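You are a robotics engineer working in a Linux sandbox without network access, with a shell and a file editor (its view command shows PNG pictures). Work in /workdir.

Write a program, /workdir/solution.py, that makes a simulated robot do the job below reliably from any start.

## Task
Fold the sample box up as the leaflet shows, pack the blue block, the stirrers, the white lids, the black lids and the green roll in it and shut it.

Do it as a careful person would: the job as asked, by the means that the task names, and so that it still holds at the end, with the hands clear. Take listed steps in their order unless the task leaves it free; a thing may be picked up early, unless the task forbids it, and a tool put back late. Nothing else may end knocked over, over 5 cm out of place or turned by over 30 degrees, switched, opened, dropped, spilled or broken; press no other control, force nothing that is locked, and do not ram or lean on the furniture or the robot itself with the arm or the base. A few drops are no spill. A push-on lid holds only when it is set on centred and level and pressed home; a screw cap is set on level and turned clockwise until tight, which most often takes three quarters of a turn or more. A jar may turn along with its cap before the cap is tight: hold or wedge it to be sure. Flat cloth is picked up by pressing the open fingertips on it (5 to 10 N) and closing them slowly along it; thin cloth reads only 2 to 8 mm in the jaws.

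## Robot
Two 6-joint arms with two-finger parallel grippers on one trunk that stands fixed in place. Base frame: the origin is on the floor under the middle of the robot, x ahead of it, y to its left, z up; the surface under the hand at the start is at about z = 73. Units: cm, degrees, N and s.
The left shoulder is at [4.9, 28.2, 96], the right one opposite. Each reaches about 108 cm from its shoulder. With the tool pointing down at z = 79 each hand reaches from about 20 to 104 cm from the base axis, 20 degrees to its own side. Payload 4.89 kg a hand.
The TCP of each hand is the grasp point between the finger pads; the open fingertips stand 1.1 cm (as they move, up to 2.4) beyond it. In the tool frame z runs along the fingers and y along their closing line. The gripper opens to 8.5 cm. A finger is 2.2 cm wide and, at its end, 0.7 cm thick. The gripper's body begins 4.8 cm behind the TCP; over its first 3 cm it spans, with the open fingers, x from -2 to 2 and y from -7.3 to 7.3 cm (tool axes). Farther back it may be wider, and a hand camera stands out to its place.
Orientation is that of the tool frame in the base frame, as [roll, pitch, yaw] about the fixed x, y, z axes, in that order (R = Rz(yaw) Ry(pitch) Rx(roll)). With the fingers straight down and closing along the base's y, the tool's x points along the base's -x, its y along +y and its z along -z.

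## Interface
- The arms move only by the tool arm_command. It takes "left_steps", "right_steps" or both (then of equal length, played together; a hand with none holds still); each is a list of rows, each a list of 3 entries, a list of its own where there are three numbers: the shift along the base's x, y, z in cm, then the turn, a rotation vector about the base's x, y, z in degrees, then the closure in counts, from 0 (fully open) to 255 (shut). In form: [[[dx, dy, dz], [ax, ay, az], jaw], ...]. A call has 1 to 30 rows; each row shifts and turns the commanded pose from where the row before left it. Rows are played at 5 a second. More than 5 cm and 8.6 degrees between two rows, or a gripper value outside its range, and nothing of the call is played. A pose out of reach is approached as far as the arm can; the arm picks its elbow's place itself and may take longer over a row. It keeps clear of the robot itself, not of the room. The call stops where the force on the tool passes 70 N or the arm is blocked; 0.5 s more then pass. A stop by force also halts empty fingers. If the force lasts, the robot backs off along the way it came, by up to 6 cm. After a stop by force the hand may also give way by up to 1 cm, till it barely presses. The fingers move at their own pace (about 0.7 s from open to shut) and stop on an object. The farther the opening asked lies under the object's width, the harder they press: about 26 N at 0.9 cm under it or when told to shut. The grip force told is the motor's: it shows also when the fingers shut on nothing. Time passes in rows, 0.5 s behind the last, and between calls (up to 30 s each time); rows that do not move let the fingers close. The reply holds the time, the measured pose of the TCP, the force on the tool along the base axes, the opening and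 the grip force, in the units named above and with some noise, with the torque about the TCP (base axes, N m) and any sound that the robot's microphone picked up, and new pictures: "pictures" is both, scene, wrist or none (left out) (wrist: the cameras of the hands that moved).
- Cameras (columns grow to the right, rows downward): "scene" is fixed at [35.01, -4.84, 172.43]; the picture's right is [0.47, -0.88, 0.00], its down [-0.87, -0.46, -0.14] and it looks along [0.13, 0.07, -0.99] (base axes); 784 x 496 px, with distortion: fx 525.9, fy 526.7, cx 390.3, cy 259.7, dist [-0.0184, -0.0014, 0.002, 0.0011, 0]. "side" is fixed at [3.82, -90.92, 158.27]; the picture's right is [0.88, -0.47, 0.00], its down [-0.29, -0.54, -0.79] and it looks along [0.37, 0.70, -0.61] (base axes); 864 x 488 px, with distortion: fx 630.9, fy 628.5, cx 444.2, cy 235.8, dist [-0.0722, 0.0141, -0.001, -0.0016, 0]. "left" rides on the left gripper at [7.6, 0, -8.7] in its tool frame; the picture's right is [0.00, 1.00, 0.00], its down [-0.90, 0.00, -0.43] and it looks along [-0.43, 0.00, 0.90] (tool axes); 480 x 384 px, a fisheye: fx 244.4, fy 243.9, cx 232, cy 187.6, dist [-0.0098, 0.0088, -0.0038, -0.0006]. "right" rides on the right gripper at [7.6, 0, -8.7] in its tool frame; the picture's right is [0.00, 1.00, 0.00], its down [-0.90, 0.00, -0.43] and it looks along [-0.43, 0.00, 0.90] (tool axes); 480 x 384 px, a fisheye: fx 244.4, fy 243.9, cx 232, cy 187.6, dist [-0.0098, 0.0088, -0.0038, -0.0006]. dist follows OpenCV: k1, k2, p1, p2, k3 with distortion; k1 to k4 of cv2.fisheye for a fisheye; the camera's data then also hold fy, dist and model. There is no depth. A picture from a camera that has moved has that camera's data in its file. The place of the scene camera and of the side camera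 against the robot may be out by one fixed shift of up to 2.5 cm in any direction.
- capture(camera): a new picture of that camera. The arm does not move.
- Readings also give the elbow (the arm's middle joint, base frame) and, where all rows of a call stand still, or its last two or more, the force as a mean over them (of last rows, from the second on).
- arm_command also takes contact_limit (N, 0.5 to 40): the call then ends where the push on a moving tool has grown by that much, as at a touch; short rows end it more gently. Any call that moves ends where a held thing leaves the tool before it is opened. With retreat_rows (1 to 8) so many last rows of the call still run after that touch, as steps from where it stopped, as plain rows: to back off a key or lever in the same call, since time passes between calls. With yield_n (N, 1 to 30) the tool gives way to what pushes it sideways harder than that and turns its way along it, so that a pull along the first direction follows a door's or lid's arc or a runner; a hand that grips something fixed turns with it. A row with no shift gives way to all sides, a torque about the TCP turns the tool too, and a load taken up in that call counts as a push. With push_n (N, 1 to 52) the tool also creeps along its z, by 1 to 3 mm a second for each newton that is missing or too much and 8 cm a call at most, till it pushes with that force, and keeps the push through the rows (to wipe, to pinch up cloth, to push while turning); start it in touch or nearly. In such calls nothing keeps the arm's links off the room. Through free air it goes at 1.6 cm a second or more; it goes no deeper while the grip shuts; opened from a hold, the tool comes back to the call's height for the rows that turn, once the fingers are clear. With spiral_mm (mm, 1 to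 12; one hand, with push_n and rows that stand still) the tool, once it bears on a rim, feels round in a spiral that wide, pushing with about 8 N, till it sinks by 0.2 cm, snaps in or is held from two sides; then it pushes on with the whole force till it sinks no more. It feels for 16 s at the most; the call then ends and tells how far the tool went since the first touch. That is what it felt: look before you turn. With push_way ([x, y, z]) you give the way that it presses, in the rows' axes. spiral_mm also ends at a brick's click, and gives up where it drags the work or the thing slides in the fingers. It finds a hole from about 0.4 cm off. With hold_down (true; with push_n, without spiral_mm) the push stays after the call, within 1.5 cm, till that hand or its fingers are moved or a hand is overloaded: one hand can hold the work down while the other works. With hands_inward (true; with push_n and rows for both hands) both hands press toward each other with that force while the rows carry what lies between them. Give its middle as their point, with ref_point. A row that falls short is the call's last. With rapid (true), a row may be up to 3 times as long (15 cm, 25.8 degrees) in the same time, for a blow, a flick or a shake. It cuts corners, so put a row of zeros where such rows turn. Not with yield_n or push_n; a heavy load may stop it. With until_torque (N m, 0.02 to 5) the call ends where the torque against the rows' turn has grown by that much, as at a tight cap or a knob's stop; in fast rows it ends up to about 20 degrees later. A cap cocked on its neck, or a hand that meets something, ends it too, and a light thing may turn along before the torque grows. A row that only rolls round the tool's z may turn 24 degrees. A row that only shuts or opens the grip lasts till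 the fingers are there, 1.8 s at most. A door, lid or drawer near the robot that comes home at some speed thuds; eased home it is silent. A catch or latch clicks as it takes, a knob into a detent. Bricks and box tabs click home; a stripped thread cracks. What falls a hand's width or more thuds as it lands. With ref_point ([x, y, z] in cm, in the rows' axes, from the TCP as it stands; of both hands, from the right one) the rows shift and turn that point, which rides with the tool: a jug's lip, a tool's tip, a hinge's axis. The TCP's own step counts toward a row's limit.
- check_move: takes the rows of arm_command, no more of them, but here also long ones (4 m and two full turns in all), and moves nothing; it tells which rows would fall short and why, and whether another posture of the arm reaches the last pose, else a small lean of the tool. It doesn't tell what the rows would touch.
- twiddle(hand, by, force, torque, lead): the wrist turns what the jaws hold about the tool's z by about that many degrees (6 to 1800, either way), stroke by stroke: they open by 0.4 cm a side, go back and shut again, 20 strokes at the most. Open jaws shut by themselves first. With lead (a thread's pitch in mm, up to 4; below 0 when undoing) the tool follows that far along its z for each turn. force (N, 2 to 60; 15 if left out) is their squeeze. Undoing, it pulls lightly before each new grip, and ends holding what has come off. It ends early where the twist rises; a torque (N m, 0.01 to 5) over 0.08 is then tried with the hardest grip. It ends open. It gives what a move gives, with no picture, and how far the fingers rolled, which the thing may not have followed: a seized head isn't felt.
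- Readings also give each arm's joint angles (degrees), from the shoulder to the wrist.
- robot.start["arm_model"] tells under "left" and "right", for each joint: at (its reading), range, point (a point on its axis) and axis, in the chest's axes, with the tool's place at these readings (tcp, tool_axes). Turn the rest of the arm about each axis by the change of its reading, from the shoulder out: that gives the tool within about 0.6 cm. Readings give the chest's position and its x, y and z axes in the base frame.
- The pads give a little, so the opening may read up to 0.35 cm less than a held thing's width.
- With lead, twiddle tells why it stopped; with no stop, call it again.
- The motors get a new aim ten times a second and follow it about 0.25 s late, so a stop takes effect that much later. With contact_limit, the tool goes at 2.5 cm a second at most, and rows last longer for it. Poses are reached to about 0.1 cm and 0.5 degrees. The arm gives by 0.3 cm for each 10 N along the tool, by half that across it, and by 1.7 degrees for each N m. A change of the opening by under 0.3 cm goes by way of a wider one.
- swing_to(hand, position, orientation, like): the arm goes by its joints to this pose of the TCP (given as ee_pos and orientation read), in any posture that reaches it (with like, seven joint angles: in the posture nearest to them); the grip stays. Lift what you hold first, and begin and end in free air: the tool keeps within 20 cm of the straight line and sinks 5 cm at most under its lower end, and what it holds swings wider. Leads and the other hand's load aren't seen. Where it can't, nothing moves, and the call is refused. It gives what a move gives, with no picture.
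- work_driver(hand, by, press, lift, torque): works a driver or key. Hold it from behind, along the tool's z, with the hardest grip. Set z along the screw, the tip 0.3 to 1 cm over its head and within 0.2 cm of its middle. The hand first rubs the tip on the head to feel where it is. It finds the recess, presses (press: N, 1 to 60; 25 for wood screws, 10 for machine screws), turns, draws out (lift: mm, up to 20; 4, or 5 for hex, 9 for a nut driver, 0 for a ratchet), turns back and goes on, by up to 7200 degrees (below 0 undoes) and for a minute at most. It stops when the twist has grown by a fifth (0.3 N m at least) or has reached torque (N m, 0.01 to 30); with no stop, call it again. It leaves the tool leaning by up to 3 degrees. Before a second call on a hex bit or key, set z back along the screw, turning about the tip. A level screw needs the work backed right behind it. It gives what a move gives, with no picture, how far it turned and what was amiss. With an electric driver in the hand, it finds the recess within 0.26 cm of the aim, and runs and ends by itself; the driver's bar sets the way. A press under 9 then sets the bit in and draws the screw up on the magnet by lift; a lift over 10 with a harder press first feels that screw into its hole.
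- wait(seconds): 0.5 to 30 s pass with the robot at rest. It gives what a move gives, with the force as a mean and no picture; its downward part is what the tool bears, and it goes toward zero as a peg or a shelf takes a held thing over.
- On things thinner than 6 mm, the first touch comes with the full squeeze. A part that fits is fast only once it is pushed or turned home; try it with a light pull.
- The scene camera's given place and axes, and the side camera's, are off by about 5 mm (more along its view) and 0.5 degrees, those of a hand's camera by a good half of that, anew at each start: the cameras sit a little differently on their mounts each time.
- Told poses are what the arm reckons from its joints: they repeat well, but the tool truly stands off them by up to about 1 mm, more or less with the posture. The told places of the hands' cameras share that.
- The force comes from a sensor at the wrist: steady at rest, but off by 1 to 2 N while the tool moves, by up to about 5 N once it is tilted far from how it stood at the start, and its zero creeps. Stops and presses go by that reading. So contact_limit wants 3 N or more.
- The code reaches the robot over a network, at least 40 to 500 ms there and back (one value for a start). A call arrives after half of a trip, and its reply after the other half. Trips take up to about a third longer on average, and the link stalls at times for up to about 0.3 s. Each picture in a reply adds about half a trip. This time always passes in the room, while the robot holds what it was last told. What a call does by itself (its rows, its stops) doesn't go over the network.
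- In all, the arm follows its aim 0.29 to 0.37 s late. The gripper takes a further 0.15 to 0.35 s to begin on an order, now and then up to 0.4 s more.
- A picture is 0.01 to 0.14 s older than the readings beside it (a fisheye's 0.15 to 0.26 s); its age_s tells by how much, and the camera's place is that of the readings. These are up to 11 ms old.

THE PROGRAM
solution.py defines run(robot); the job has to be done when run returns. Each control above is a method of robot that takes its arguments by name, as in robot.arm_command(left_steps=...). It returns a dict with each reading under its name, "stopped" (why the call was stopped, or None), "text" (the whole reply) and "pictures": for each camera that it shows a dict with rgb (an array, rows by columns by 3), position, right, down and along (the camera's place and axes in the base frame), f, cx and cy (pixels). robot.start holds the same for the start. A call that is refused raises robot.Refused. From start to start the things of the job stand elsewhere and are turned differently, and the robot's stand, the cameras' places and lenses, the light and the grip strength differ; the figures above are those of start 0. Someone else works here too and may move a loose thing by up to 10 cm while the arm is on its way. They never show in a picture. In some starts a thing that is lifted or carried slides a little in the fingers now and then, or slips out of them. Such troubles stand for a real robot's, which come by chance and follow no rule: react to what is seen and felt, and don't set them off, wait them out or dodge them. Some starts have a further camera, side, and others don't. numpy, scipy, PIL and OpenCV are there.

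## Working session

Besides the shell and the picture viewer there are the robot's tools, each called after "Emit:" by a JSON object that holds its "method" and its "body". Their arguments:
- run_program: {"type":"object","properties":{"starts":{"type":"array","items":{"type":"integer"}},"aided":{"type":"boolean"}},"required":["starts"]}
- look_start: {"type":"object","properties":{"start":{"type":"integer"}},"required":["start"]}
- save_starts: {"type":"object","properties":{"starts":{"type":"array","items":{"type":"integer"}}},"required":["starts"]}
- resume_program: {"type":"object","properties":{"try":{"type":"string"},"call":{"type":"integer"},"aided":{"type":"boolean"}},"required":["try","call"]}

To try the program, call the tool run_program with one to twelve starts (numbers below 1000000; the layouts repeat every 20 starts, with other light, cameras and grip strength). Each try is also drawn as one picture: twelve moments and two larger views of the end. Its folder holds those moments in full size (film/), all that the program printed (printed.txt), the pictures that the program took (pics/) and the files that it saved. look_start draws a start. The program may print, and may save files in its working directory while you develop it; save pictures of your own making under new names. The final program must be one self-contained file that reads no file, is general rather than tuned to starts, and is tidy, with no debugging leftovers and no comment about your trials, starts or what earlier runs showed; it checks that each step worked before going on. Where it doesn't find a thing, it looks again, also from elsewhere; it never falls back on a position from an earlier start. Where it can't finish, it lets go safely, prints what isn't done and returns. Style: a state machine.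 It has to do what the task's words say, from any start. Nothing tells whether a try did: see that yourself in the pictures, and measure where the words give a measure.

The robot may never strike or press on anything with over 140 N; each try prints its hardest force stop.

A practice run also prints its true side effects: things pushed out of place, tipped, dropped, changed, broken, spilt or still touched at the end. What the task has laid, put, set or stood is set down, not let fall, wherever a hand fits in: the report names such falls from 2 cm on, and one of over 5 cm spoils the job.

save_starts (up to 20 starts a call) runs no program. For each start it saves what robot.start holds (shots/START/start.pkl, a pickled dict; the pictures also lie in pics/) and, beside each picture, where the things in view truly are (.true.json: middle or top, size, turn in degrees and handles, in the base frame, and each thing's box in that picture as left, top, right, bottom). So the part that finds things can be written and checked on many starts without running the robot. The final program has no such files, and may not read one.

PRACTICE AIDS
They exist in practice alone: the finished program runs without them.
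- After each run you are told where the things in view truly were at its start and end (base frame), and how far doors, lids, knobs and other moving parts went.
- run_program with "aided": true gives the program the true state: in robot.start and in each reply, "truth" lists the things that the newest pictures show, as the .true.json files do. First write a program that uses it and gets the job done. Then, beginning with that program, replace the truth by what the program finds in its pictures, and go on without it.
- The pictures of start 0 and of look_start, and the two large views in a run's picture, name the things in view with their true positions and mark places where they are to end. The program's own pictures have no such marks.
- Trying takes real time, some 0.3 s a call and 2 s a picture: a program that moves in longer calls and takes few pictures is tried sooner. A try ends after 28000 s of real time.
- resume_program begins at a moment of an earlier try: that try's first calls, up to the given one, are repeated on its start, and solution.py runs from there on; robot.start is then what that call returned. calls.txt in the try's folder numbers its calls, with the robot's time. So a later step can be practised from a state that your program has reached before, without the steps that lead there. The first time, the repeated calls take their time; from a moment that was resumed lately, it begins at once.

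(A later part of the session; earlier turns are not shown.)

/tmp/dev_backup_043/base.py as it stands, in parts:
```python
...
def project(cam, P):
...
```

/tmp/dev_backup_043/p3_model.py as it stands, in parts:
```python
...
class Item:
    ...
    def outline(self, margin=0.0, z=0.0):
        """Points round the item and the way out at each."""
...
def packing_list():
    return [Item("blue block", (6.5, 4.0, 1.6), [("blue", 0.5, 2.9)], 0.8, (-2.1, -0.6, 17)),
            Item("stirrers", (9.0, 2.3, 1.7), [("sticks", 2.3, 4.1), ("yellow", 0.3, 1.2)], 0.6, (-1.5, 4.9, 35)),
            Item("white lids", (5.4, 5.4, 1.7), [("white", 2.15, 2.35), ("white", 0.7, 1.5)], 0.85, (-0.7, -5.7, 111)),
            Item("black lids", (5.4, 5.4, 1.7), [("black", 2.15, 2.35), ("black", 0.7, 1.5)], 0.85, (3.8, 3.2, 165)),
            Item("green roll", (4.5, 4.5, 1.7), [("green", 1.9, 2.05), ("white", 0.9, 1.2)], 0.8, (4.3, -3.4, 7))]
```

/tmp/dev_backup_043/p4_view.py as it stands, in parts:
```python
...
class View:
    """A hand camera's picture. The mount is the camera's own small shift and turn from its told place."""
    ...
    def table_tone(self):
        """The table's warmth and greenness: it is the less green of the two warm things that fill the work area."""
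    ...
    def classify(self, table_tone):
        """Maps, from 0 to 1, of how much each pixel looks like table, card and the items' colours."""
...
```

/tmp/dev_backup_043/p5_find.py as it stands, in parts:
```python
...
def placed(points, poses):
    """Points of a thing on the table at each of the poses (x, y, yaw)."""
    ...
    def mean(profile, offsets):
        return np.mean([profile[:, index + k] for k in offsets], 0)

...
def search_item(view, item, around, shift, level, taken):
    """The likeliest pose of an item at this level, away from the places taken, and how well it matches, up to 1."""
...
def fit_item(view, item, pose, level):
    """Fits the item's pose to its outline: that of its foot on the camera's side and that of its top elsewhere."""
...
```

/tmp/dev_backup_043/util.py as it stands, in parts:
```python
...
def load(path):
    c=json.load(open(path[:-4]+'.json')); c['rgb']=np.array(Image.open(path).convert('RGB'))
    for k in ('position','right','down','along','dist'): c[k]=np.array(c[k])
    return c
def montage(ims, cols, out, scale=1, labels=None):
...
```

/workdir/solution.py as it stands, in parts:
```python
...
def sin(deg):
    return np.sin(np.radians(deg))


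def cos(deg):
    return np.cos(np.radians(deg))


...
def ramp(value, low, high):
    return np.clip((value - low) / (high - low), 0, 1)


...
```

View /workdir/pics/a.png

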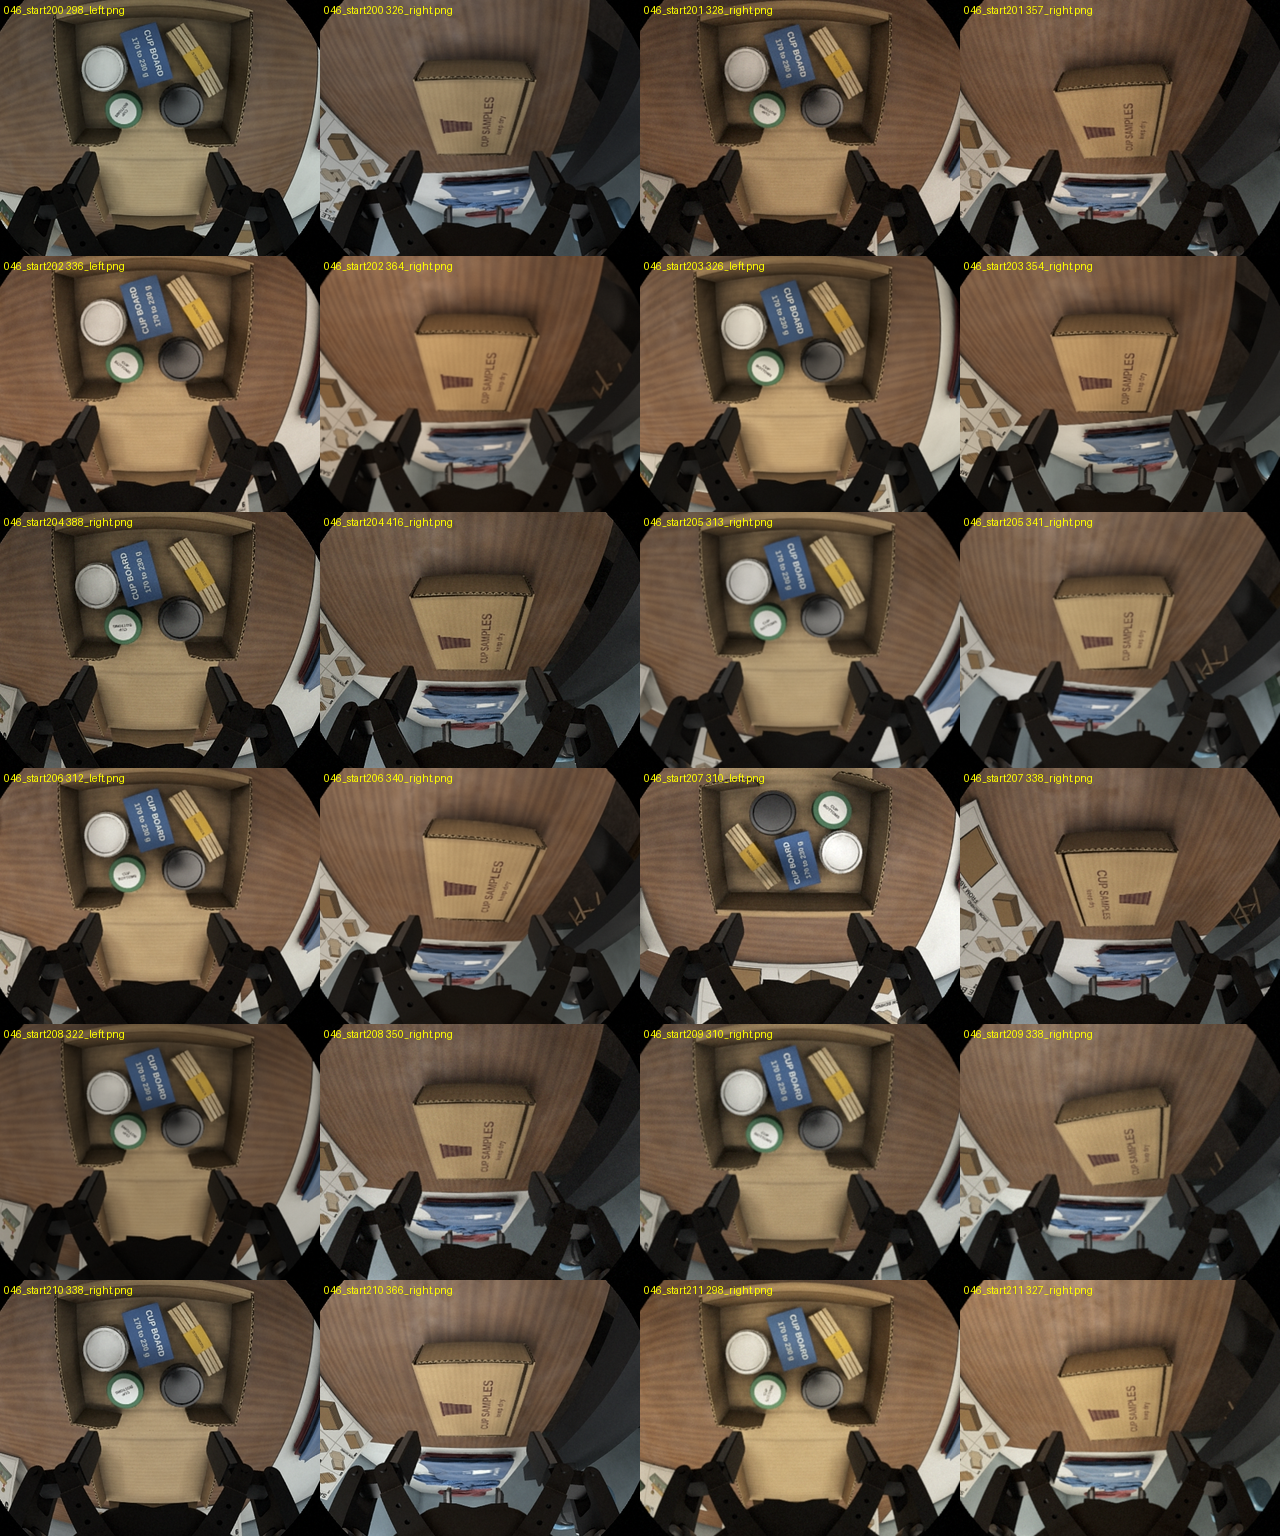

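```bash
cd /workdir; cat > dev/singles.py <<'E'
"""singles.py run_start first count : the single-hand views from the packing on"""
import sys, glob, os
from PIL import Image, ImageDraw
rows=[]
for arg in sys.argv[1:]:
    d, skip, n = arg.split(':'); d='/workdir/runs/'+d
    fs = sorted(glob.glob(d+'/pics/*.png'), key=lambda f: int(os.path.basename(f).split('_')[0]))
    nums = [int(os.path.basename(f).split('_')[0]) for f in fs]
    singles = [f for f, k in zip(fs, nums) if k-1 not in nums and k+1 not in nums and k]
    print(d, [os.path.basename(f)[:-4] for f in singles])
    rows += singles[int(skip):][:int(n)]
W = Image.new('RGB', (400*4, 320*((len(rows)+3)//4)))
for i, f in enumerate(rows):
    im = Image.open(f).convert('RGB').resize((400, 320), Image.LANCZOS)
    ImageDraw.Draw(im).text((4, 4), f.split('/')[-3]+' '+os.path.basename(f), fill=(255, 255, 0))
    W.paste(im, (400*(i % 4), 320*(i//4)))
W.save('/workdir/pics/b.png')
E
python3 dev/singles.py 046_start204:-15:8 046_start208:-11:4 046_start210:-11:4
```

```text
/workdir/runs/046_start204 ['012_right', '028_left', '044_left', '056_right', '068_right', '083_right', '100_right', '110_left', '121_right', '132_left', '146_left', '156_right', '172_left', '188_left', '203_left', '222_right', '226_right', '244_right', '249_left', '264_right', '268_left', '283_right', '287_left', '302_right', '307_left', '325_right', '329_left', '344_right', '348_right', '366_right', '370_left', '388_right', '392_left']
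/workdir/runs/046_start208 ['012_right', '028_left', '044_left', '056_right', '068_right', '084_right', '103_right', '114_left', '125_left', '138_right', '149_right', '163_left', '178_right', '194_left', '212_left', '217_right', '232_left', '236_right', '254_left', '259_left', '277_left', '281_right', '299_left', '303_left', '322_left', '326_right']
/workdir/runs/046_start210 ['012_right', '029_left', '045_left', '058_right', '070_right', '085_right', '104_right', '115_left', '126_right', '137_left', '151_left', '161_right', '176_left', '191_left', '206_left', '225_right', '229_right', '248_right', '253_right', '271_right', '275_left', '293_right', '298_right', '316_right', '320_left', '338_right', '342_left']
```

View /workdir/pics/b.png

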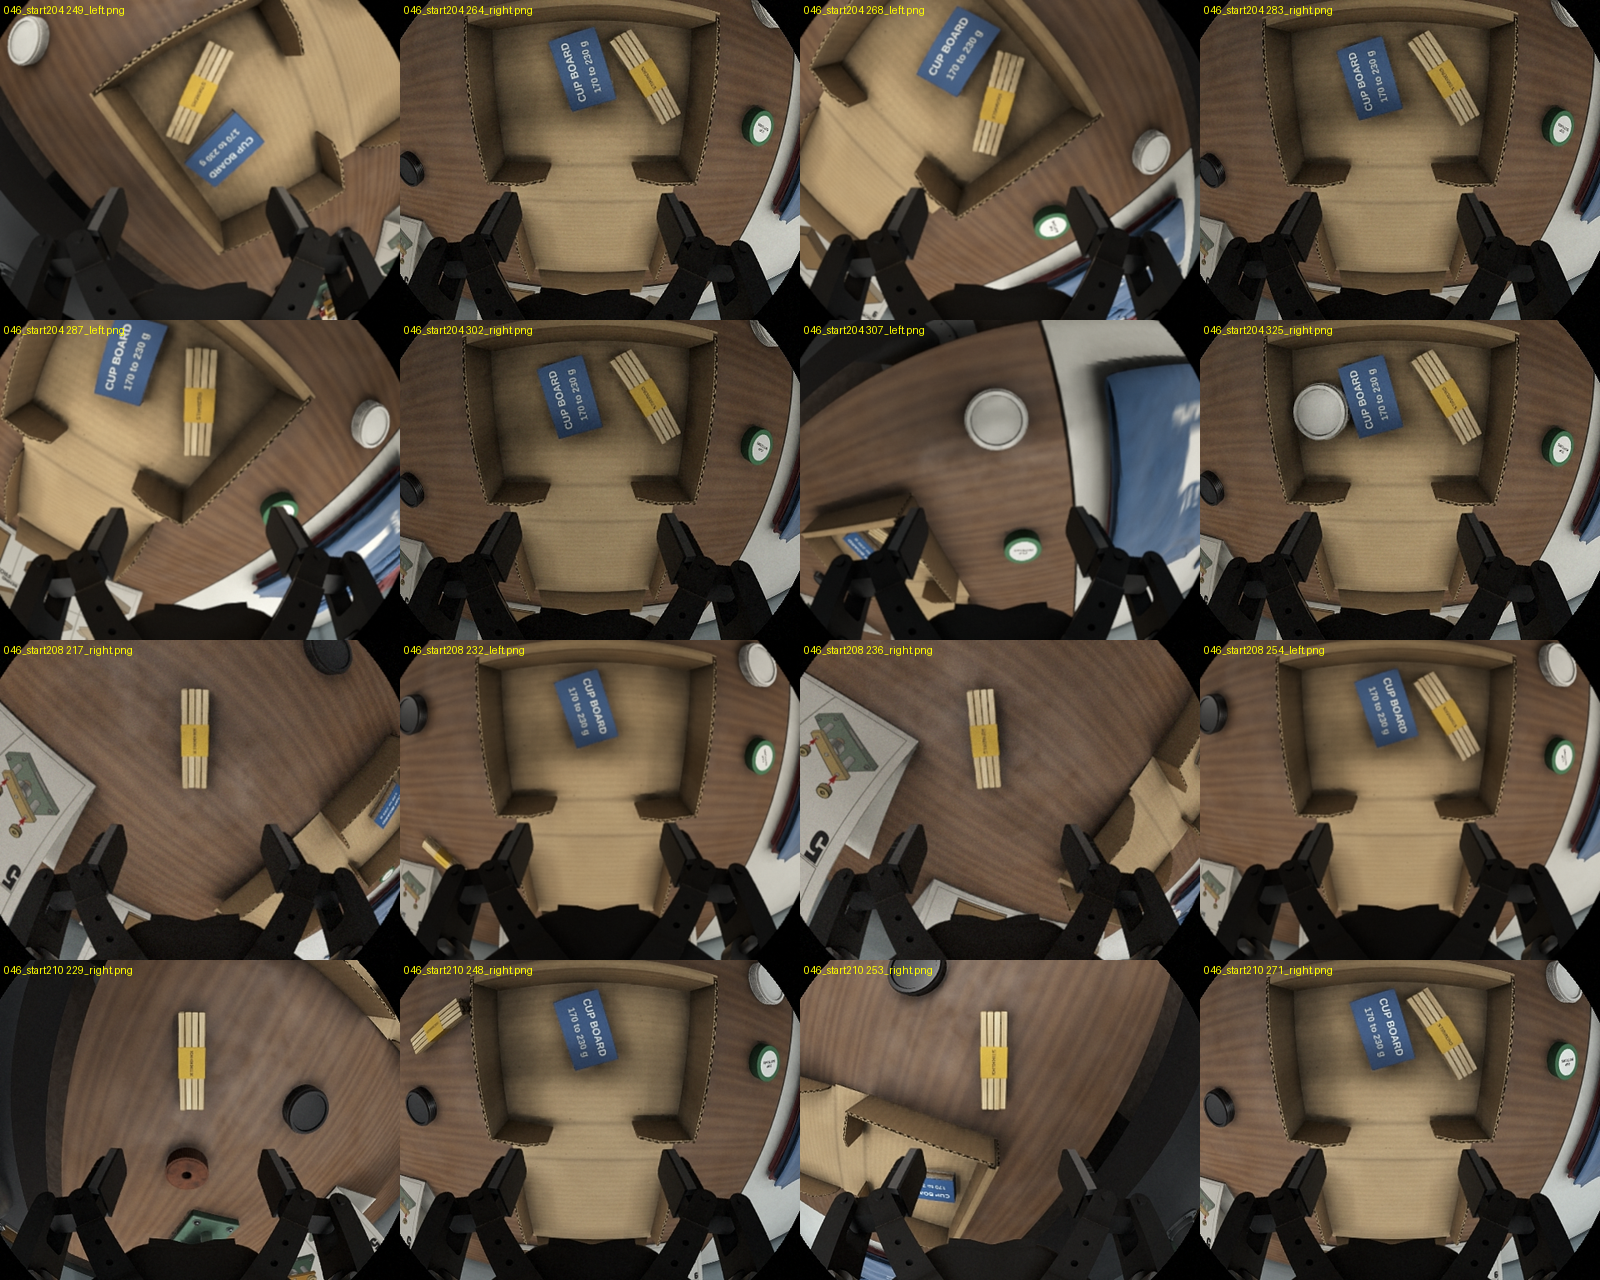

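```bash
cd /workdir; cat dev/p4_view.py; sed -n '/^class Item/,$p' dev/p3_model.py; sed -n '/^def search_item/,$p' dev/p5_find.py
```

```text
def ramp(value, low, high):
    return np.clip((value - low) / (high - low), 0, 1)


def tones(rgb):
    """Warmth, greenness and lightness; the first two don't change with shade."""
    red, green, blue = np.moveaxis(np.log(rgb + 4), -1, 0)
    return np.stack([red - blue, green - (red + blue) / 2, (red + green + blue) / 3], -1)


def gripper_blocks(width):
    """Blocks that wrap the gripper, in its tool frame."""
    tip, half = tip_reach(width), width / 2
    spans = [((-1.3, 1.3), (half - 0.2, half + 1.1), (tip - 4, tip + 0.2)),
             ((-1.6, 1.6), (half - 0.2, half + 3.3), (tip - 6, tip - 2.6)),
             ((-2.2, 2.2), (min(half, 1.0) - 1, 7.4), (-7.5, tip - 5.2))]
    return [np.array(list(itertools.product(*span))) * [1, sign, 1] for span in spans for sign in (1, -1)]


class View:
    """A hand camera's picture. The mount is the camera's own small shift and turn from its told place."""

    def __init__(self, name, picture, mount, grippers=()):
        self.name, self.picture, self.mount = name, picture, mount
        self.axes = np.array([picture["right"], picture["down"], picture["along"]], float).T
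        self.position = np.array(picture["position"], float)
        self.rgb = cv2.GaussianBlur(picture["rgb"].astype(np.float32), (0, 0), 0.6)
        self.tones = tones(cv2.GaussianBlur(self.rgb, (0, 0), 0.7))
        self.clear = np.ones(self.rgb.shape[:2], np.float32)
        rows, columns = np.indices(self.clear.shape)
        self.clear[np.hypot(columns - picture["cx"], rows - picture["cy"]) > picture["f"]] = 0
        for tcp, axes, width in grippers:
            for block in gripper_blocks(width):
                self.hide(tcp + block @ axes.T)

    def hide(self, corners):
        edges = np.concatenate([np.linspace(a, b, 4) for a, b in itertools.combinations(corners, 2)])
        edges = edges[(edges - self.position) @ self.axes[:, 2] > 0.5]
        if len(edges) > 2:
            cv2.fillConvexPoly(self.clear, cv2.convexHull(self.project(edges).round().astype(np.int32)), 0)

    def project(self, points, mount=None):
        mount, p = self.mount if mount is None else mount, self.picture
        x, y, z = np.moveaxis(((points - self.position) @ self.axes - mount[:3]) @ turn(mount[3:]), -1, 0)
        r = np.hypot(x, y) + 1e-9
        angle = np.minimum(np.arctan2(r, z), 1.5)
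        scale = angle * np.polyval([*p["dist"][::-1], 1], angle ** 2) / r
        return np.stack([p["f"] * x * scale + p["cx"], p["fy"] * y * scale + p["cy"]], -1)

    @staticmethod
    def read(image, pixels):
        """The image at these pixels, and 0 outside it."""
        flat = pixels.reshape(-1, 2).astype(np.float32)
        padded = np.vstack([flat, np.zeros((1024 - len(flat) % 1024, 2), np.float32)]).reshape(-1, 1024, 2)
        values = cv2.remap(image, padded, None, cv2.INTER_LINEAR)
        return values.reshape(-1, *image.shape[2:])[:len(flat)].reshape(pixels.shape[:-1] + image.shape[2:])

    def table_tone(self):
        """The table's warmth and greenness: it is the less green of the two warm things that fill the work area."""
        grid = np.array(list(itertools.product(range(24, 72), range(-24, 25), [TABLE_Z])))
        pixels = self.project(grid)
        seen = self.read(self.tones, pixels)[self.read(self.clear, pixels) > 0.99]
        seen = seen[(seen[:, 0] > np.percentile(seen[:, 0], 80) - 0.2) & (seen[:, 2] > 3.2)]
        low, high = np.percentile(seen[:, 1], [8, 92])
        return np.median(seen[seen[:, 1] <= max((low + high) / 2, low + 0.03)], 0)[:2]

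    def classify(self, table_tone):
        """Maps, from 0 to 1, of how much each pixel looks like table, card and the items' colours."""
        warm, green = self.tones[..., 0] - table_tone[0], self.tones[..., 1] - table_tone[1]
        wood = ramp(abs(warm - 0.05), 0.3, 0.2) * ramp(abs(green), 0.05, 0.025)
        lit = (wood > 0.8) & (self.clear > 0) & (self.tones[..., 2] > 3.2)
        light = self.tones[..., 2] - (np.median(self.tones[..., 2][lit]) if lit.sum() > 500 else 4.4)
        grey = ramp(warm, -0.16, -0.26) * ramp(warm, -0.7, -0.55) * ramp(green, 0.1, 0.06)
        shade = tones(self.rgb)[..., 2]
        stripes = cv2.GaussianBlur(abs(shade - cv2.GaussianBlur(shade, (0, 0), 2.5)), (0, 0), 2.0)
        cream = ramp(green, 0.015, 0.04) * ramp(warm, -0.42, -0.3) * ramp(light, -0.9, -0.5)
        maps = {
            "table": wood * ramp(light, -1.1, -0.8) * ramp(light, 0.65, 0.45),
            "card": ramp(green, 0.025, 0.055) * ramp(green, 0.24, 0.17) * ramp(warm, -0.27, -0.17) * ramp(light, -1.7, -1.3),
            "sticks": cv2.GaussianBlur(cream, (0, 0), 1.0) * ramp(stripes, 0.015, 0.035),
            "blue": ramp(warm, -0.48, -0.62) * ramp(green, 0.14, 0.08) * ramp(light, -1.3, -1.0),
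            "white": grey * ramp(light, 0.25, 0.5),
            "black": np.maximum(grey * ramp(light, 0.72, 0.52), ramp(light, -0.8, -1.1)),
            "green": ramp(green, 0.07, 0.15) * ramp(warm, -0.1, -0.25),
            "yellow": ramp(green, 0.14, 0.22) * ramp(warm, 0.15, 0.35),
        }
        maps["ground"] = np.maximum(maps["table"], maps["card"])
        self.maps = {key: value.astype(np.float32) for key, value in maps.items()}
        return self

    def vote(self, colour, points):
        """1 where the points have that colour, -1 where they have another, 0 where they aren't seen."""
        return self.read((2 * self.maps[colour] - 1) * self.clear, self.project(points))

    def mask_of(self, outlines):
        mask = np.zeros_like(self.clear)
        for outline in outlines:
            cv2.fillPoly(mask, [(16 * self.project(outline)).round().astype(np.int32)], 1, shift=4)
        return mask
class Item:
    """A thing to pack, round or oblong along its own x.

    Its marks are (colour, from, to) along or out from its middle, the outermost first; it is known by a match of `sure`.
    Its slot is its place (u, v, turn) on the box's floor, which leaves room for the fingers.
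    """

    def __init__(self, name, size, marks, sure, slot):
        self.name, self.sure, self.slot = name, sure, np.array(slot, float)
        self.length, self.width, self.height = size
        self.round = self.length == self.width
        self.marks = [(colour, self.patch(near, far)) for colour, near, far in marks]
        self.pose = None

    def patch(self, near, far):
        if self.round:
            flat = [(r * cos(a), r * sin(a)) for r in (near, far) for a in np.arange(0, 360, 30) + 40 * r]
        else:
            flat = [(sign * u, v * self.width)
                    for sign in (1, -1) for u in np.linspace(near, far, 4) for v in (-0.36, 0, 0.36)]
        return np.c_[flat, np.full(len(flat), self.height)]

    def outline(self, margin=0.0, z=0.0):
        """Points round the item and the way out at each."""
        if self.round:
            out = np.array([[cos(a), sin(a), 0] for a in range(0, 360, 10)])
            return out * (self.width / 2 + margin) + [0, 0, z], out
        half = np.array([self.length / 2, self.width / 2, 0])
        out = np.repeat([[1, 0, 0], [0, 1, 0], [-1, 0, 0], [0, -1, 0]], 9, 0)
        along = np.tile(np.linspace(-0.9, 0.9, 9), 4)[:, None] * np.cross([0, 0, 1], out)
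        return (out + along) * half + margin * out + [0, 0, z], out

    def distance_from(self, points):
        """How far the points are from the item, seen from above; below 0 within it."""
        flat = Frame(*self.pose[:2], 0, self.pose[2]).to_local(points)[..., :2]
        if self.round:
            return np.linalg.norm(flat, axis=-1) - self.width / 2
        return block_distance(flat, np.array([[-self.length, -self.width], [self.length, self.width]]) / 2)


def packing_list():
    return [Item("blue block", (6.5, 4.0, 1.6), [("blue", 0.5, 2.9)], 0.8, (-2.1, -0.6, 17)),
            Item("stirrers", (9.0, 2.3, 1.7), [("sticks", 2.3, 4.1), ("yellow", 0.3, 1.2)], 0.6, (-1.5, 4.9, 35)),
            Item("white lids", (5.4, 5.4, 1.7), [("white", 2.15, 2.35), ("white", 0.7, 1.5)], 0.85, (-0.7, -5.7, 111)),
            Item("black lids", (5.4, 5.4, 1.7), [("black", 2.15, 2.35), ("black", 0.7, 1.5)], 0.85, (3.8, 3.2, 165)),
            Item("green roll", (4.5, 4.5, 1.7), [("green", 1.9, 2.05), ("white", 0.9, 1.2)], 0.8, (4.3, -3.4, 7))]
def search_item(view, item, around, shift, level, taken):
    """The likeliest pose of an item at this level, away from the places taken, and how well it matches, up to 1."""
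    ring = item.outline(0.9, level + item.height / 2)[0][::2]
    slack = 0.15 if item.round and shift > 10 else 0.4  # in a wide search, a corner of paper mustn't pass for a lid

    def score(poses):
        marks = [view.vote(colour, placed(points + [0, 0, level], poses)).mean(-1) for colour, points in item.marks]
        beside = placed(ring, poses)
        ends = np.minimum(1, slack - view.vote(item.marks[0][0], beside).mean(-1))
        stands = np.minimum(1, slack + 0.2 + view.vote("ground", beside).mean(-1))
        crowded = sum(np.linalg.norm(poses[:, :2] - place, axis=1) < 2.0 for place in taken)
        return (np.min([*marks, ends, stands], 0) + np.mean([*marks, ends, stands], 0)) / 2 - crowded

    return best_pose(score, (*around[:2], 0), shift, 0.9, 0 if item.round else 90, 30.0)


def fit_item(view, item, pose, level):
    """Fits the item's pose to its outline: that of its foot on the camera's side and that of its top elsewhere."""
    pose, values, (points, out) = np.array(pose, float), np.zeros(3), item.outline(0.0, level)
    inside = np.max([1 - view.maps["ground"]] + [view.maps[colour] for colour, _ in item.marks], 0)
    far = ((view.position - placed(points, pose)) * (placed(points + out, pose) - placed(points, pose))).sum(1) < 0
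    rim = points + np.outer(far, [0, 0, item.height])

    def pixels_of(points, values):
        return view.project(placed(points, pose + values))

    def misses(values):
        return ((pixels_of(rim, values) - edges) * normals).sum(1)[seen]

    for reach in (7, 3):
        pixels = pixels_of(rim, values)
        along = pixels_of(rim + 0.1 * np.cross([0, 0, 1], out), values) - pixels
        normals = along[:, ::-1] * [1, -1] / np.linalg.norm(along, axis=1, keepdims=True)
        normals *= np.sign(((pixels_of(rim + 0.1 * out, values) - pixels) * normals).sum(1))[:, None]
        edges, seen = find_edges(view, pixels, normals, reach, inside)
        seen &= view.read(view.clear, pixels + 4 * normals) > 0.99
        values = settle_fit(misses, values, np.array([0.2, 0.2, 0.01 if item.round else 5.0]))
    return pose + values
```

```bash
cd /workdir; cat dev/util.py | head -60; cat runs/046_start208/pics/217_right.json; sed -n '1,/^def search_item/p' dev/p5_find.py | grep -n "^def \|^[A-Z]"
```

```text
import sys, json, glob, os; sys.path.insert(0,'/workdir/dev')
import numpy as np, cv2
from PIL import Image
from base import project, plane_view
def load(path):
    c=json.load(open(path[:-4]+'.json')); c['rgb']=np.array(Image.open(path).convert('RGB'))
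    for k in ('position','right','down','along','dist'): c[k]=np.array(c[k])
    return c
def montage(ims, cols, out, scale=1, labels=None):
    ims=[np.array(Image.open(i).convert('RGB')) if isinstance(i,str) else i for i in ims]
    ims=[cv2.resize(i,None,fx=scale,fy=scale,interpolation=cv2.INTER_CUBIC if scale>1 else cv2.INTER_AREA) for i in ims]
    h=max(i.shape[0] for i in ims); w=max(i.shape[1] for i in ims)
    rows=-(-len(ims)//cols); W=np.zeros((rows*h,cols*w,3),np.uint8)
    for k,i in enumerate(ims):
        i=np.ascontiguousarray(i)
        if labels: cv2.putText(i,str(labels[k]),(4,16),0,0.55,(255,255,0),1,cv2.LINE_AA)
        W[k//cols*h:k//cols*h+i.shape[0],k%cols*w:k%cols*w+i.shape[1]]=i
    Image.fromarray(W).save(out)
{"position": [51.46, -27.72, 91.66], "right": [-0.6493, 0.7605, -0.0046], "down": [0.6863, 0.5887, 0.4271], "along": [0.3275, 0.2741, -0.9042], "f": 244.4, "cx": 232.0, "cy": 187.6, "fy": 243.9, "dist": [-0.0098, 0.0088, -0.0038, -0.0006], "model": "fisheye", "age_s": 0.177}3:MOUNT_SPREAD = np.array([0.25, 0.25, 0.4, 0.3, 0.3, 0.3])
4:LOOSE = np.array([2.0, 2.0, 5.0])
5:TIGHT = np.array([0.05, 0.05, 0.15])
6:CREASE_SPREAD = 2.0
7:Fit = namedtuple("Fit", "pose angles share")
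10:def placed(points, poses):
19:def pose_grid(middle, shift, step, spin, spin_step):
24:def best_pose(score, around, shift, step, spin, spin_step):
36:def search_box(views, angles, around, shift, spin):
55:def rim_points(angles):
61:def outline_points(view, angles, pose):
79:def find_edges(view, pixels, normals, reach, inside):
99:def settle_fit(misses, start, spread):
111:def fit_box(views, angles, pose, spread, calibrate=False):
142:def crease_range(views, angles, pose, name):
154:def search_item(view, item, around, shift, level, taken):
```

```bash
cd /workdir; sed -n '10,34p;79,109p' dev/p5_find.py; cat > dev/t18.py <<'E'
import sys, glob, os, json; sys.path.insert(0,'/workdir'); sys.path.insert(0,'/workdir/dev')
import numpy as np, importlib
from util import load, montage
S=importlib.import_module(os.environ.get('MOD','solution'))
import cv2
def gripper(c):
    cam=np.array([[0,1,0],[-0.9026,0,-0.4305],[-0.4305,0,0.9026]]).T
    axes=np.array([c['right'],c['down'],c['along']]).T@cam.T
    return c['position']-axes@[7.6,0,-8.7], axes, 8.5
def view(d,f,tone=None):
    c=load(f'{d}/pics/{f}.png'); v=S.View(f.split('_')[1],c,np.zeros(6),[gripper(c)])
    return v if tone is None else v.classify(tone[v.name])
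def tones(d): return {'left':view(d,'002_left').table_tone(),'right':view(d,'003_right').table_tone()}
def aim(v): return v.position+v.axes@[0,-0.35,1]*(v.position[2]-74)/abs((v.axes@[0,-0.35,1])[2])
if __name__=='__main__':
    ims=[]
    for arg in sys.argv[1:]:
        d,*fs=arg.split(':'); d='/workdir/runs/'+d; T=tones(d); item=S.packing_list()[1]
        for f in fs:
            lvl=0.3 if f.endswith('+') else 0; f=f.rstrip('+')
            v=view(d,f,T); p0,m=S.search_item(v,item,aim(v),10,S.TABLE_Z*0+lvl,[]); p1,m1=S.search_item(v,item,p0,1.8,lvl,[]); p=S.fit_item(v,item,p1,lvl)
            print(d[-3:],f,p0.round(2),round(m,2),p1.round(2),round(m1,2),p.round(2))
            px=v.project(S.placed(item.outline(0,lvl+item.height)[0],p)); c=px.mean(0).astype(int)
            for im in (v.picture['rgb'].copy(), (255*np.dstack([v.maps['sticks'],v.maps['yellow'],v.maps['ground']])).astype(np.uint8)):
                im=cv2.resize(im,None,fx=2,fy=2,interpolation=cv2.INTER_CUBIC)
                for q in px: cv2.circle(im,tuple((2*q+.5).astype(int)),1,(255,0,255) if im[0,0,2]<255 and len(ims)%2==0 else (255,255,255),-1)
                im=cv2.getRectSubPix(im,(260,300),(2.*c[0],2.*c[1])); cv2.putText(im,d[-3:]+' '+f,(4,16),0,.5,(255,255,0)); ims.append(im)
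    montage(ims,6,'/workdir/pics/b.png')
E
python3 dev/t18.py 046_start204:244_right+:264_right+:283_right+:302_right+:249_left+:287_left+ 046_start208:217_right:236_right:254_left+
```

```text
def placed(points, poses):
    """Points of a thing on the table at each of the poses (x, y, yaw)."""
    poses = np.asarray(poses, float)[..., None, :]
    c, s = cos(poses[..., 2]), sin(poses[..., 2])
    u, v, z = np.asarray(points, float).T
    x, y = poses[..., 0] + c * u - s * v, poses[..., 1] + s * u + c * v
    return np.stack([x, y, np.broadcast_to(z + TABLE_Z, x.shape)], -1)


def pose_grid(middle, shift, step, spin, spin_step):
    shifts, spins = np.arange(-shift, shift + 1e-6, step), np.arange(-spin, spin + 1e-6, spin_step)
    return np.asarray(middle) + np.array(list(itertools.product(shifts, shifts, spins)))


def best_pose(score, around, shift, step, spin, spin_step):
    """Searches a grid of poses, then finer grids round the best of them."""
    poses = pose_grid(around, shift, step, spin, spin_step)
    for keep in (8, 1):
        scores = np.concatenate([score(part) for part in np.array_split(poses, len(poses) // 2000 + 1)])
        step, spin_step = step / 3, spin_step / 3
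        poses = np.vstack([pose_grid(pose, 2 * step, step, 2 * spin_step * bool(spin), spin_step)
                           for pose in poses[np.argsort(-scores)[:keep]]])
    scores = score(poses)
    return poses[scores.argmax()], scores.max()

def find_edges(view, pixels, normals, reach, inside):
    """The pixels, within reach along the normals, at which a thing ends, and whether such an end was seen."""
    steps = np.arange(-reach - 5, reach + 5.1, 0.5)
    lines = pixels[:, None] + steps[:, None] * normals[:, None]
    lines = lines[:, :, None] + np.array([-1.5, 0, 1.5])[:, None] * (normals[:, ::-1] * [1, -1])[:, None, None]
    rgb, thing = view.read(view.rgb, lines).mean(2), view.read(inside, lines).mean(2)
    index = np.arange(10, len(steps) - 10)

    def mean(profile, offsets):
        return np.mean([profile[:, index + k] for k in offsets], 0)

    ends = ramp(mean(thing, range(-9, -2)) - mean(thing, range(3, 10)), 0.2, 0.7)
    step = np.linalg.norm(mean(rgb, (-1, -2, -3)) - mean(rgb, (1, 2, 3)), axis=-1) * ends
    best, rows = np.clip(step.argmax(1), 1, len(index) - 2), np.arange(len(pixels))
    before, peak, after = (step[rows, best + k] for k in (-1, 0, 1))
    fine = np.clip((after - before) / (4 * peak - 2 * before - 2 * after + 1e-6), -0.5, 0.5)
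    edges = pixels + (steps[index[best]] + 0.5 * fine)[:, None] * normals
    return edges, (peak > 5) & (peak >= np.maximum(before, after))


def settle_fit(misses, start, spread):
    """Least squares that pays little heed to large misses (pixels); the values keep near 0 by their spread."""
    values = np.array(start, float)
    for tolerance in (4.0, 2.0, 1.0, 1.0):
        miss = misses(values)
        slopes = np.array([(misses(values + 1e-3 * unit) - miss) / 1e-3 for unit in np.eye(len(values))]).T
        weights = 1 / (1 + (miss / tolerance) ** 2) ** 2
        normal = slopes.T @ (weights[:, None] * slopes) + np.diag(1 / spread ** 2)
        values -= np.linalg.solve(normal, slopes.T @ (weights * miss) + values / spread ** 2)
    return values

204 244_right [37.66  5.76 56.67] 0.73 [37.66  5.76 56.67] 0.73 [37.64  5.82 58.61]
204 264_right [37.81  5.68 53.33] 0.74 [37.81  5.78 56.67] 0.71 [37.94  5.88 51.94]
204 283_right [38.06  5.75 20.  ] 0.66 [38.06  5.75 20.  ] 0.66 [38.07  5.85 18.16]
204 302_right [37.71  5.62 60.  ] 0.61 [37.71  5.62 60.  ] 0.61 [37.78  5.73 59.4 ]
204 249_left [38.15  6.38 33.33] 0.97 [38.15  6.38 33.33] 0.97 [38.32  6.68 30.12]
204 287_left [37.56  5.95 33.33] 1.0 [37.56  5.85 33.33] 1.0 [37.75  5.78 32.93]
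208 217_right [ 53.62 -25.88  40.  ] 1.0 [ 53.62 -25.88  40.  ] 1.0 [ 53.73 -25.77  39.88]
208 236_right [ 60.24 -25.64  40.  ] 1.0 [ 60.24 -25.64  40.  ] 1.0 [ 60.31 -25.51  39.47]
208 254_left [41.34  5.95 36.67] 0.98 [41.34  5.95 36.67] 0.98 [41.64  5.99 35.05]
```

View /workdir/pics/b.png

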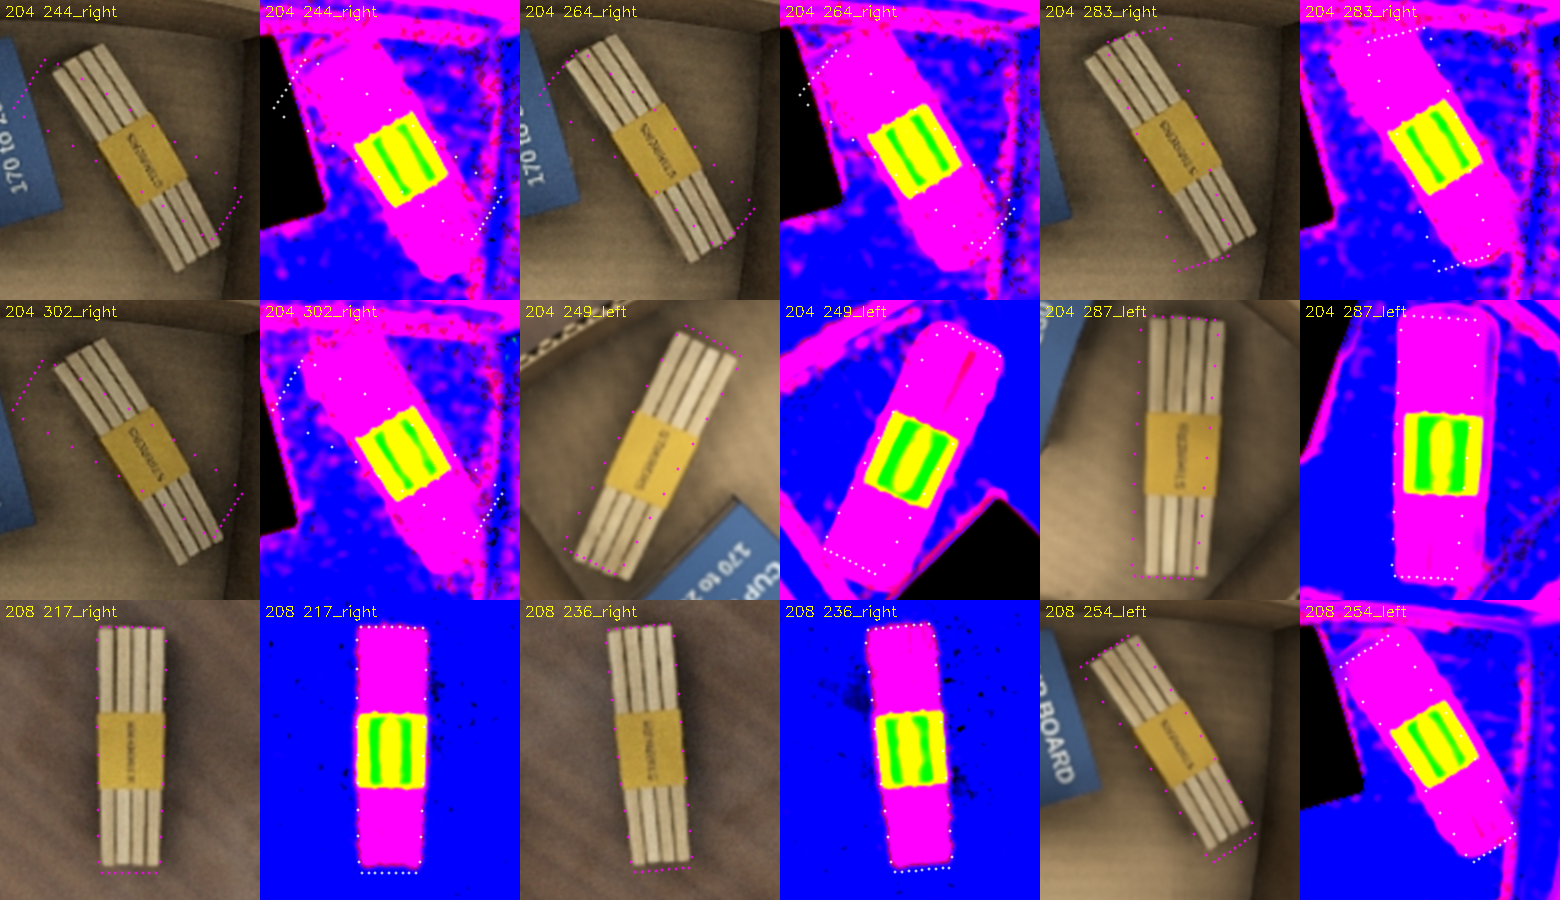

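```bash
cd /workdir; ls shots | head -30 | tr '\n' ' '; ls shots/3/ shots/3/pics; python3 -c "
import json;d=json.load(open('/workdir/shots/3/pics/000_left.true.json'));print(str(d)[:500])"; ls -d runs/04[0-6]_* | wc -l; ls runs/045_start141/pics | tail -8; nproc
```

```text
0 1 10 11 12 13 14 15 16 17 18 19 2 3 4 5 6 7 8 9 shots/3/:
pics
start.pkl

shots/3/pics:
000_left.json
000_left.png
000_left.true.json
000_right.json
000_right.png
000_right.true.json
000_scene.json
000_scene.png
000_scene.true.json
000_side.json
000_side.png
000_side.true.json
{'time_s': 0.0, 'things': [{'name': 'sample box', 'centre': [46.6, -6.4, 73.1], 'size': [19.3, 15.3, 0.3], 'yaw': -105.0, 'tilt': 0, 'foot_top_z': [73.0, 73.3], 'box': [38, 21, 162, 154]}, {'name': 'blue block', 'centre': [66.7, 8.3, 73.8], 'size': [6.5, 4.0, 1.6], 'yaw': -51.0, 'tilt': 0, 'foot_top_z': [73.0, 74.6], 'box': [164, 182, 209, 224]}, {'name': 'sample box inside', 'top': [46.8, -6.4, 73.3], 'size': [16.6, 11.6], 'yaw': -105.0}, {'name': 'stirrers', 'centre': [47.2, -36.1, 73.8], 'siz
66
381_left.json
381_left.png
382_right.json
382_right.png
395_left.json
395_left.png
396_right.json
396_right.png
2
```

```bash
cd /workdir; cat > dev/t19.py <<'E'
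import sys, glob, os, json, pickle; sys.path.insert(0,'/workdir/dev')
from t18 import *
def truth(start):
    for cam in ('scene','side','left','right'):
        p=f'/workdir/shots/{start%20}/pics/000_{cam}.true.json'
        if os.path.exists(p):
            for t in json.load(open(p))['things']: yield t
data=[]
for d in sorted(glob.glob('/workdir/runs/04[2356]_*')):
    start=int(d.split('start')[1]); T=tones(d); tr={t['name']:t for t in truth(start)}
    st=tr['stirrers']; flipped=np.cos(np.radians(tr['sample box']['yaw']+90))<0
    fs=sorted((os.path.basename(f)[:-4] for f in glob.glob(d+'/pics/*.png')),key=lambda f:int(f.split('_')[0])); nums=[int(f.split('_')[0]) for f in fs]
    singles=[f for f,k in zip(fs,nums) if k-1 not in nums and k+1 not in nums and k]
    data.append(('W',d,'003_right',T,np.array([*st['centre'][:2],st['yaw']]),0))
    inside=[]
    for f in singles:
        tcp,axes,_=gripper(load(f'{d}/pics/{f}.png'))
        if abs(tcp[2]-73-10-1.1)<0.7 and abs(axes[2,2])>0.998 and axes[0,0]<-0.7: inside.append((f,tcp,axes))
    for f,tcp,axes in inside[-4:]:
        yaw=np.degrees(np.arctan2(axes[1,0],axes[0,0]))+(0 if flipped else 180); u=0.3+(-5 if flipped else 5)
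        ex=np.array([S.cos(yaw),S.sin(yaw)]); ey=np.array([-ex[1],ex[0]])
        data.append(('I',d,f,T,np.array([*(tcp[:2]+(-1.5-u)*ex+4.9*ey),yaw+35]),0.3))
    item=S.packing_list()[1]
    for f in singles[-16:]:
        tcp,axes,_=gripper(load(f'{d}/pics/{f}.png'))
        if abs(tcp[2]-73-9-1.1)<0.6 and f.endswith('right'):
            v=view(d,f,T); p,m=S.search_item(v,item,aim(v),6,0,[])
            if m>0.8 and np.linalg.norm(p[:2]-tcp[:2])<6: data.append(('A',d,f,T,S.fit_item(v,item,p,0),0))
pickle.dump(data,open('/tmp/stir.pkl','wb'))
from collections import Counter; print(Counter(x[0] for x in data))
E
time python3 dev/t19.py
cat > dev/t20.py <<'E'
import sys, pickle; sys.path.insert(0,'/workdir/dev')
from t18 import *
from solution import ramp
data=pickle.load(open('/tmp/stir.pkl','rb'))
G=lambda im,s: cv2.GaussianBlur(im,(0,0),s)
def cream_of(v,tone):
    warm, green = v.tones[..., 0] - tone[0], v.tones[..., 1] - tone[1]
    wood = ramp(abs(warm - 0.05), 0.3, 0.2) * ramp(abs(green), 0.05, 0.025)
    lit = (wood > 0.8) & (v.clear > 0) & (v.tones[..., 2] > 3.2)
    light = v.tones[..., 2] - (np.median(v.tones[..., 2][lit]) if lit.sum() > 500 else 4.4)
    return ramp(green, 0.015, 0.04) * ramp(warm, -0.42, -0.3) * ramp(light, -0.9, -0.5)
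K=lambda n: cv2.getStructuringElement(cv2.MORPH_ELLIPSE,(n,n))
def A(shade,cream): return G(cream,1)*ramp(G(abs(shade-G(shade,2.5)),2),.015,.035)
def B(shade,cream):
    s=G(abs(shade-G(shade,2.5)),2); return G(cream,1)*ramp(s-0.5*cv2.dilate(s,K(15))+0.02,.015,.035)*ramp(s,.015,.035)
def C(shade,cream):
    s=G(abs(shade-G(shade,2.5)),2); return G(cream,1)*ramp(s-1.5*cv2.erode(s,K(41)),.008,.028)
def D(shade,cream):
    s=G(abs(shade-G(shade,2.5)),2); top=cv2.morphologyEx(G(shade,.7),cv2.MORPH_CLOSE,K(7))
    return G(cream,1)*ramp(s,.015,.035)*ramp(top-G(shade,14),-0.02,0.06)
def E(shade,cream):
    s=G(abs(shade-G(shade,2.5)),2); return G(cream,1)*ramp(s/np.maximum(cv2.dilate(s,K(15)),0.06),.25,.58)
variants={k:globals()[k] for k in sys.argv[1:]}
res={k:[] for k in variants}; item=S.packing_list()[1]
for kind,d,f,T,ref,lvl in data:
    v=view(d,f,T); shade=S.tones(v.rgb)[...,2]; cream=cream_of(v,T[v.name])
    for k,fn in variants.items():
        v.maps['sticks']=fn(shade,cream).astype(np.float32)
        p,m=S.search_item(v,item,ref+[.3,-.2,0],1.8,lvl,[]); q=S.fit_item(v,item,p,lvl)
        res[k].append((kind,d[-3:]+' '+f,m,np.linalg.norm(q[:2]-ref[:2]),abs((q[2]-ref[2]+90)%180-90)))
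for k,r in res.items():
    for kind in 'WAI':
        x=np.array([t[2:] for t in r if t[0]==kind]); names=[t[1] for t in r if t[0]==kind]
        print(k,kind,len(x),'match',np.percentile(x[:,0],[0,3,10,50]).round(2),'shift',np.percentile(x[:,1],[50,90,100]).round(2),'turn',np.percentile(x[:,2],[50,90,97,100]).round(1),'| low',names[x[:,0].argmin()],'| turn',names[x[:,2].argmax()])
E
time python3 dev/t20.py A B C D E
```

```text
Counter({'I': 188, 'W': 48, 'A': 48})
A W 48 match [0.09 0.78 0.83 0.93] shift [0.34 0.57 0.68] turn [0.4 0.7 0.8 1.2] | low 107 003_right | turn 120 003_right
A A 48 match [0.97 0.98 1.   1.  ] shift [0.02 0.42 0.56] turn [0.1 0.5 0.7 1.2] | low 147 262_right | turn 206 227_right
A I 188 match [0.62 0.69 0.73 0.84] shift [0.28 0.55 0.74] turn [ 4.3 14.9 19.9 26.3] | low 204 388_right | turn 204 325_right
B W 48 match [0.03 0.64 0.66 0.69] shift [0.33 0.56 0.7 ] turn [0.4 1.3 1.6 2. ] | low 107 003_right | turn 110 003_right
B A 48 match [0.89 0.94 0.96 1.  ] shift [0.04 0.44 0.52] turn [0.1 1.4 2.4 2.9] | low 145 277_right | turn 147 262_right
B I 188 match [0.87 0.95 0.99 1.  ] shift [0.25 0.47 0.75] turn [1.1 2.3 2.6 3.2] | low 127 324_left | turn 106 314_right
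C W 48 match [0.09 0.78 0.83 0.93] shift [0.34 0.57 0.68] turn [0.4 0.7 0.9 1.2] | low 107 003_right | turn 120 003_right
C A 48 match [0.95 0.96 0.97 1.  ] shift [0.06 0.44 0.6 ] turn [0.1 0.6 1.  1.9] | low 147 262_right | turn 106 228_right
C I 188 match [0.87 0.95 0.96 1.  ] shift [0.27 0.54 0.72] turn [ 1.8  5.7  6.8 10.6] | low 145 320_right | turn 205 269_right
D W 48 match [0.09 0.78 0.83 0.93] shift [0.37 0.59 0.67] turn [0.4 0.9 1.  1.6] | low 107 003_right | turn 204 003_right
D A 48 match [0.97 0.98 0.99 1.  ] shift [0.02 0.42 0.57] turn [0.1 0.8 1.1 1.5] | low 147 262_right | turn 103 242_right
D I 188 match [0.97 0.98 1.   1.  ] shift [0.3  0.56 0.72] turn [0.4 2.9 3.6 4.4] | low 107 258_left | turn 103 283_left
E W 48 match [0.04 0.72 0.72 0.79] shift [0.35 0.57 0.7 ] turn [0.4 1.  1.3 1.4] | low 107 003_right | turn 110 003_right
E A 48 match [0.96 0.97 0.98 1.  ] shift [0.01 0.42 0.56] turn [0.1 0.6 1.2 2.8] | low 147 262_right | turn 147 262_right
E I 188 match [0.9  0.97 0.99 1.  ] shift [0.26 0.47 0.72] turn [0.8 2.  2.3 3.3] | low 105 246_right | turn 127 324_left
real	0m20.130s
user	0m15.744s
sys	0m0.328s

real	0m28.254s
user	0m28.246s
sys	0m0.196s
```

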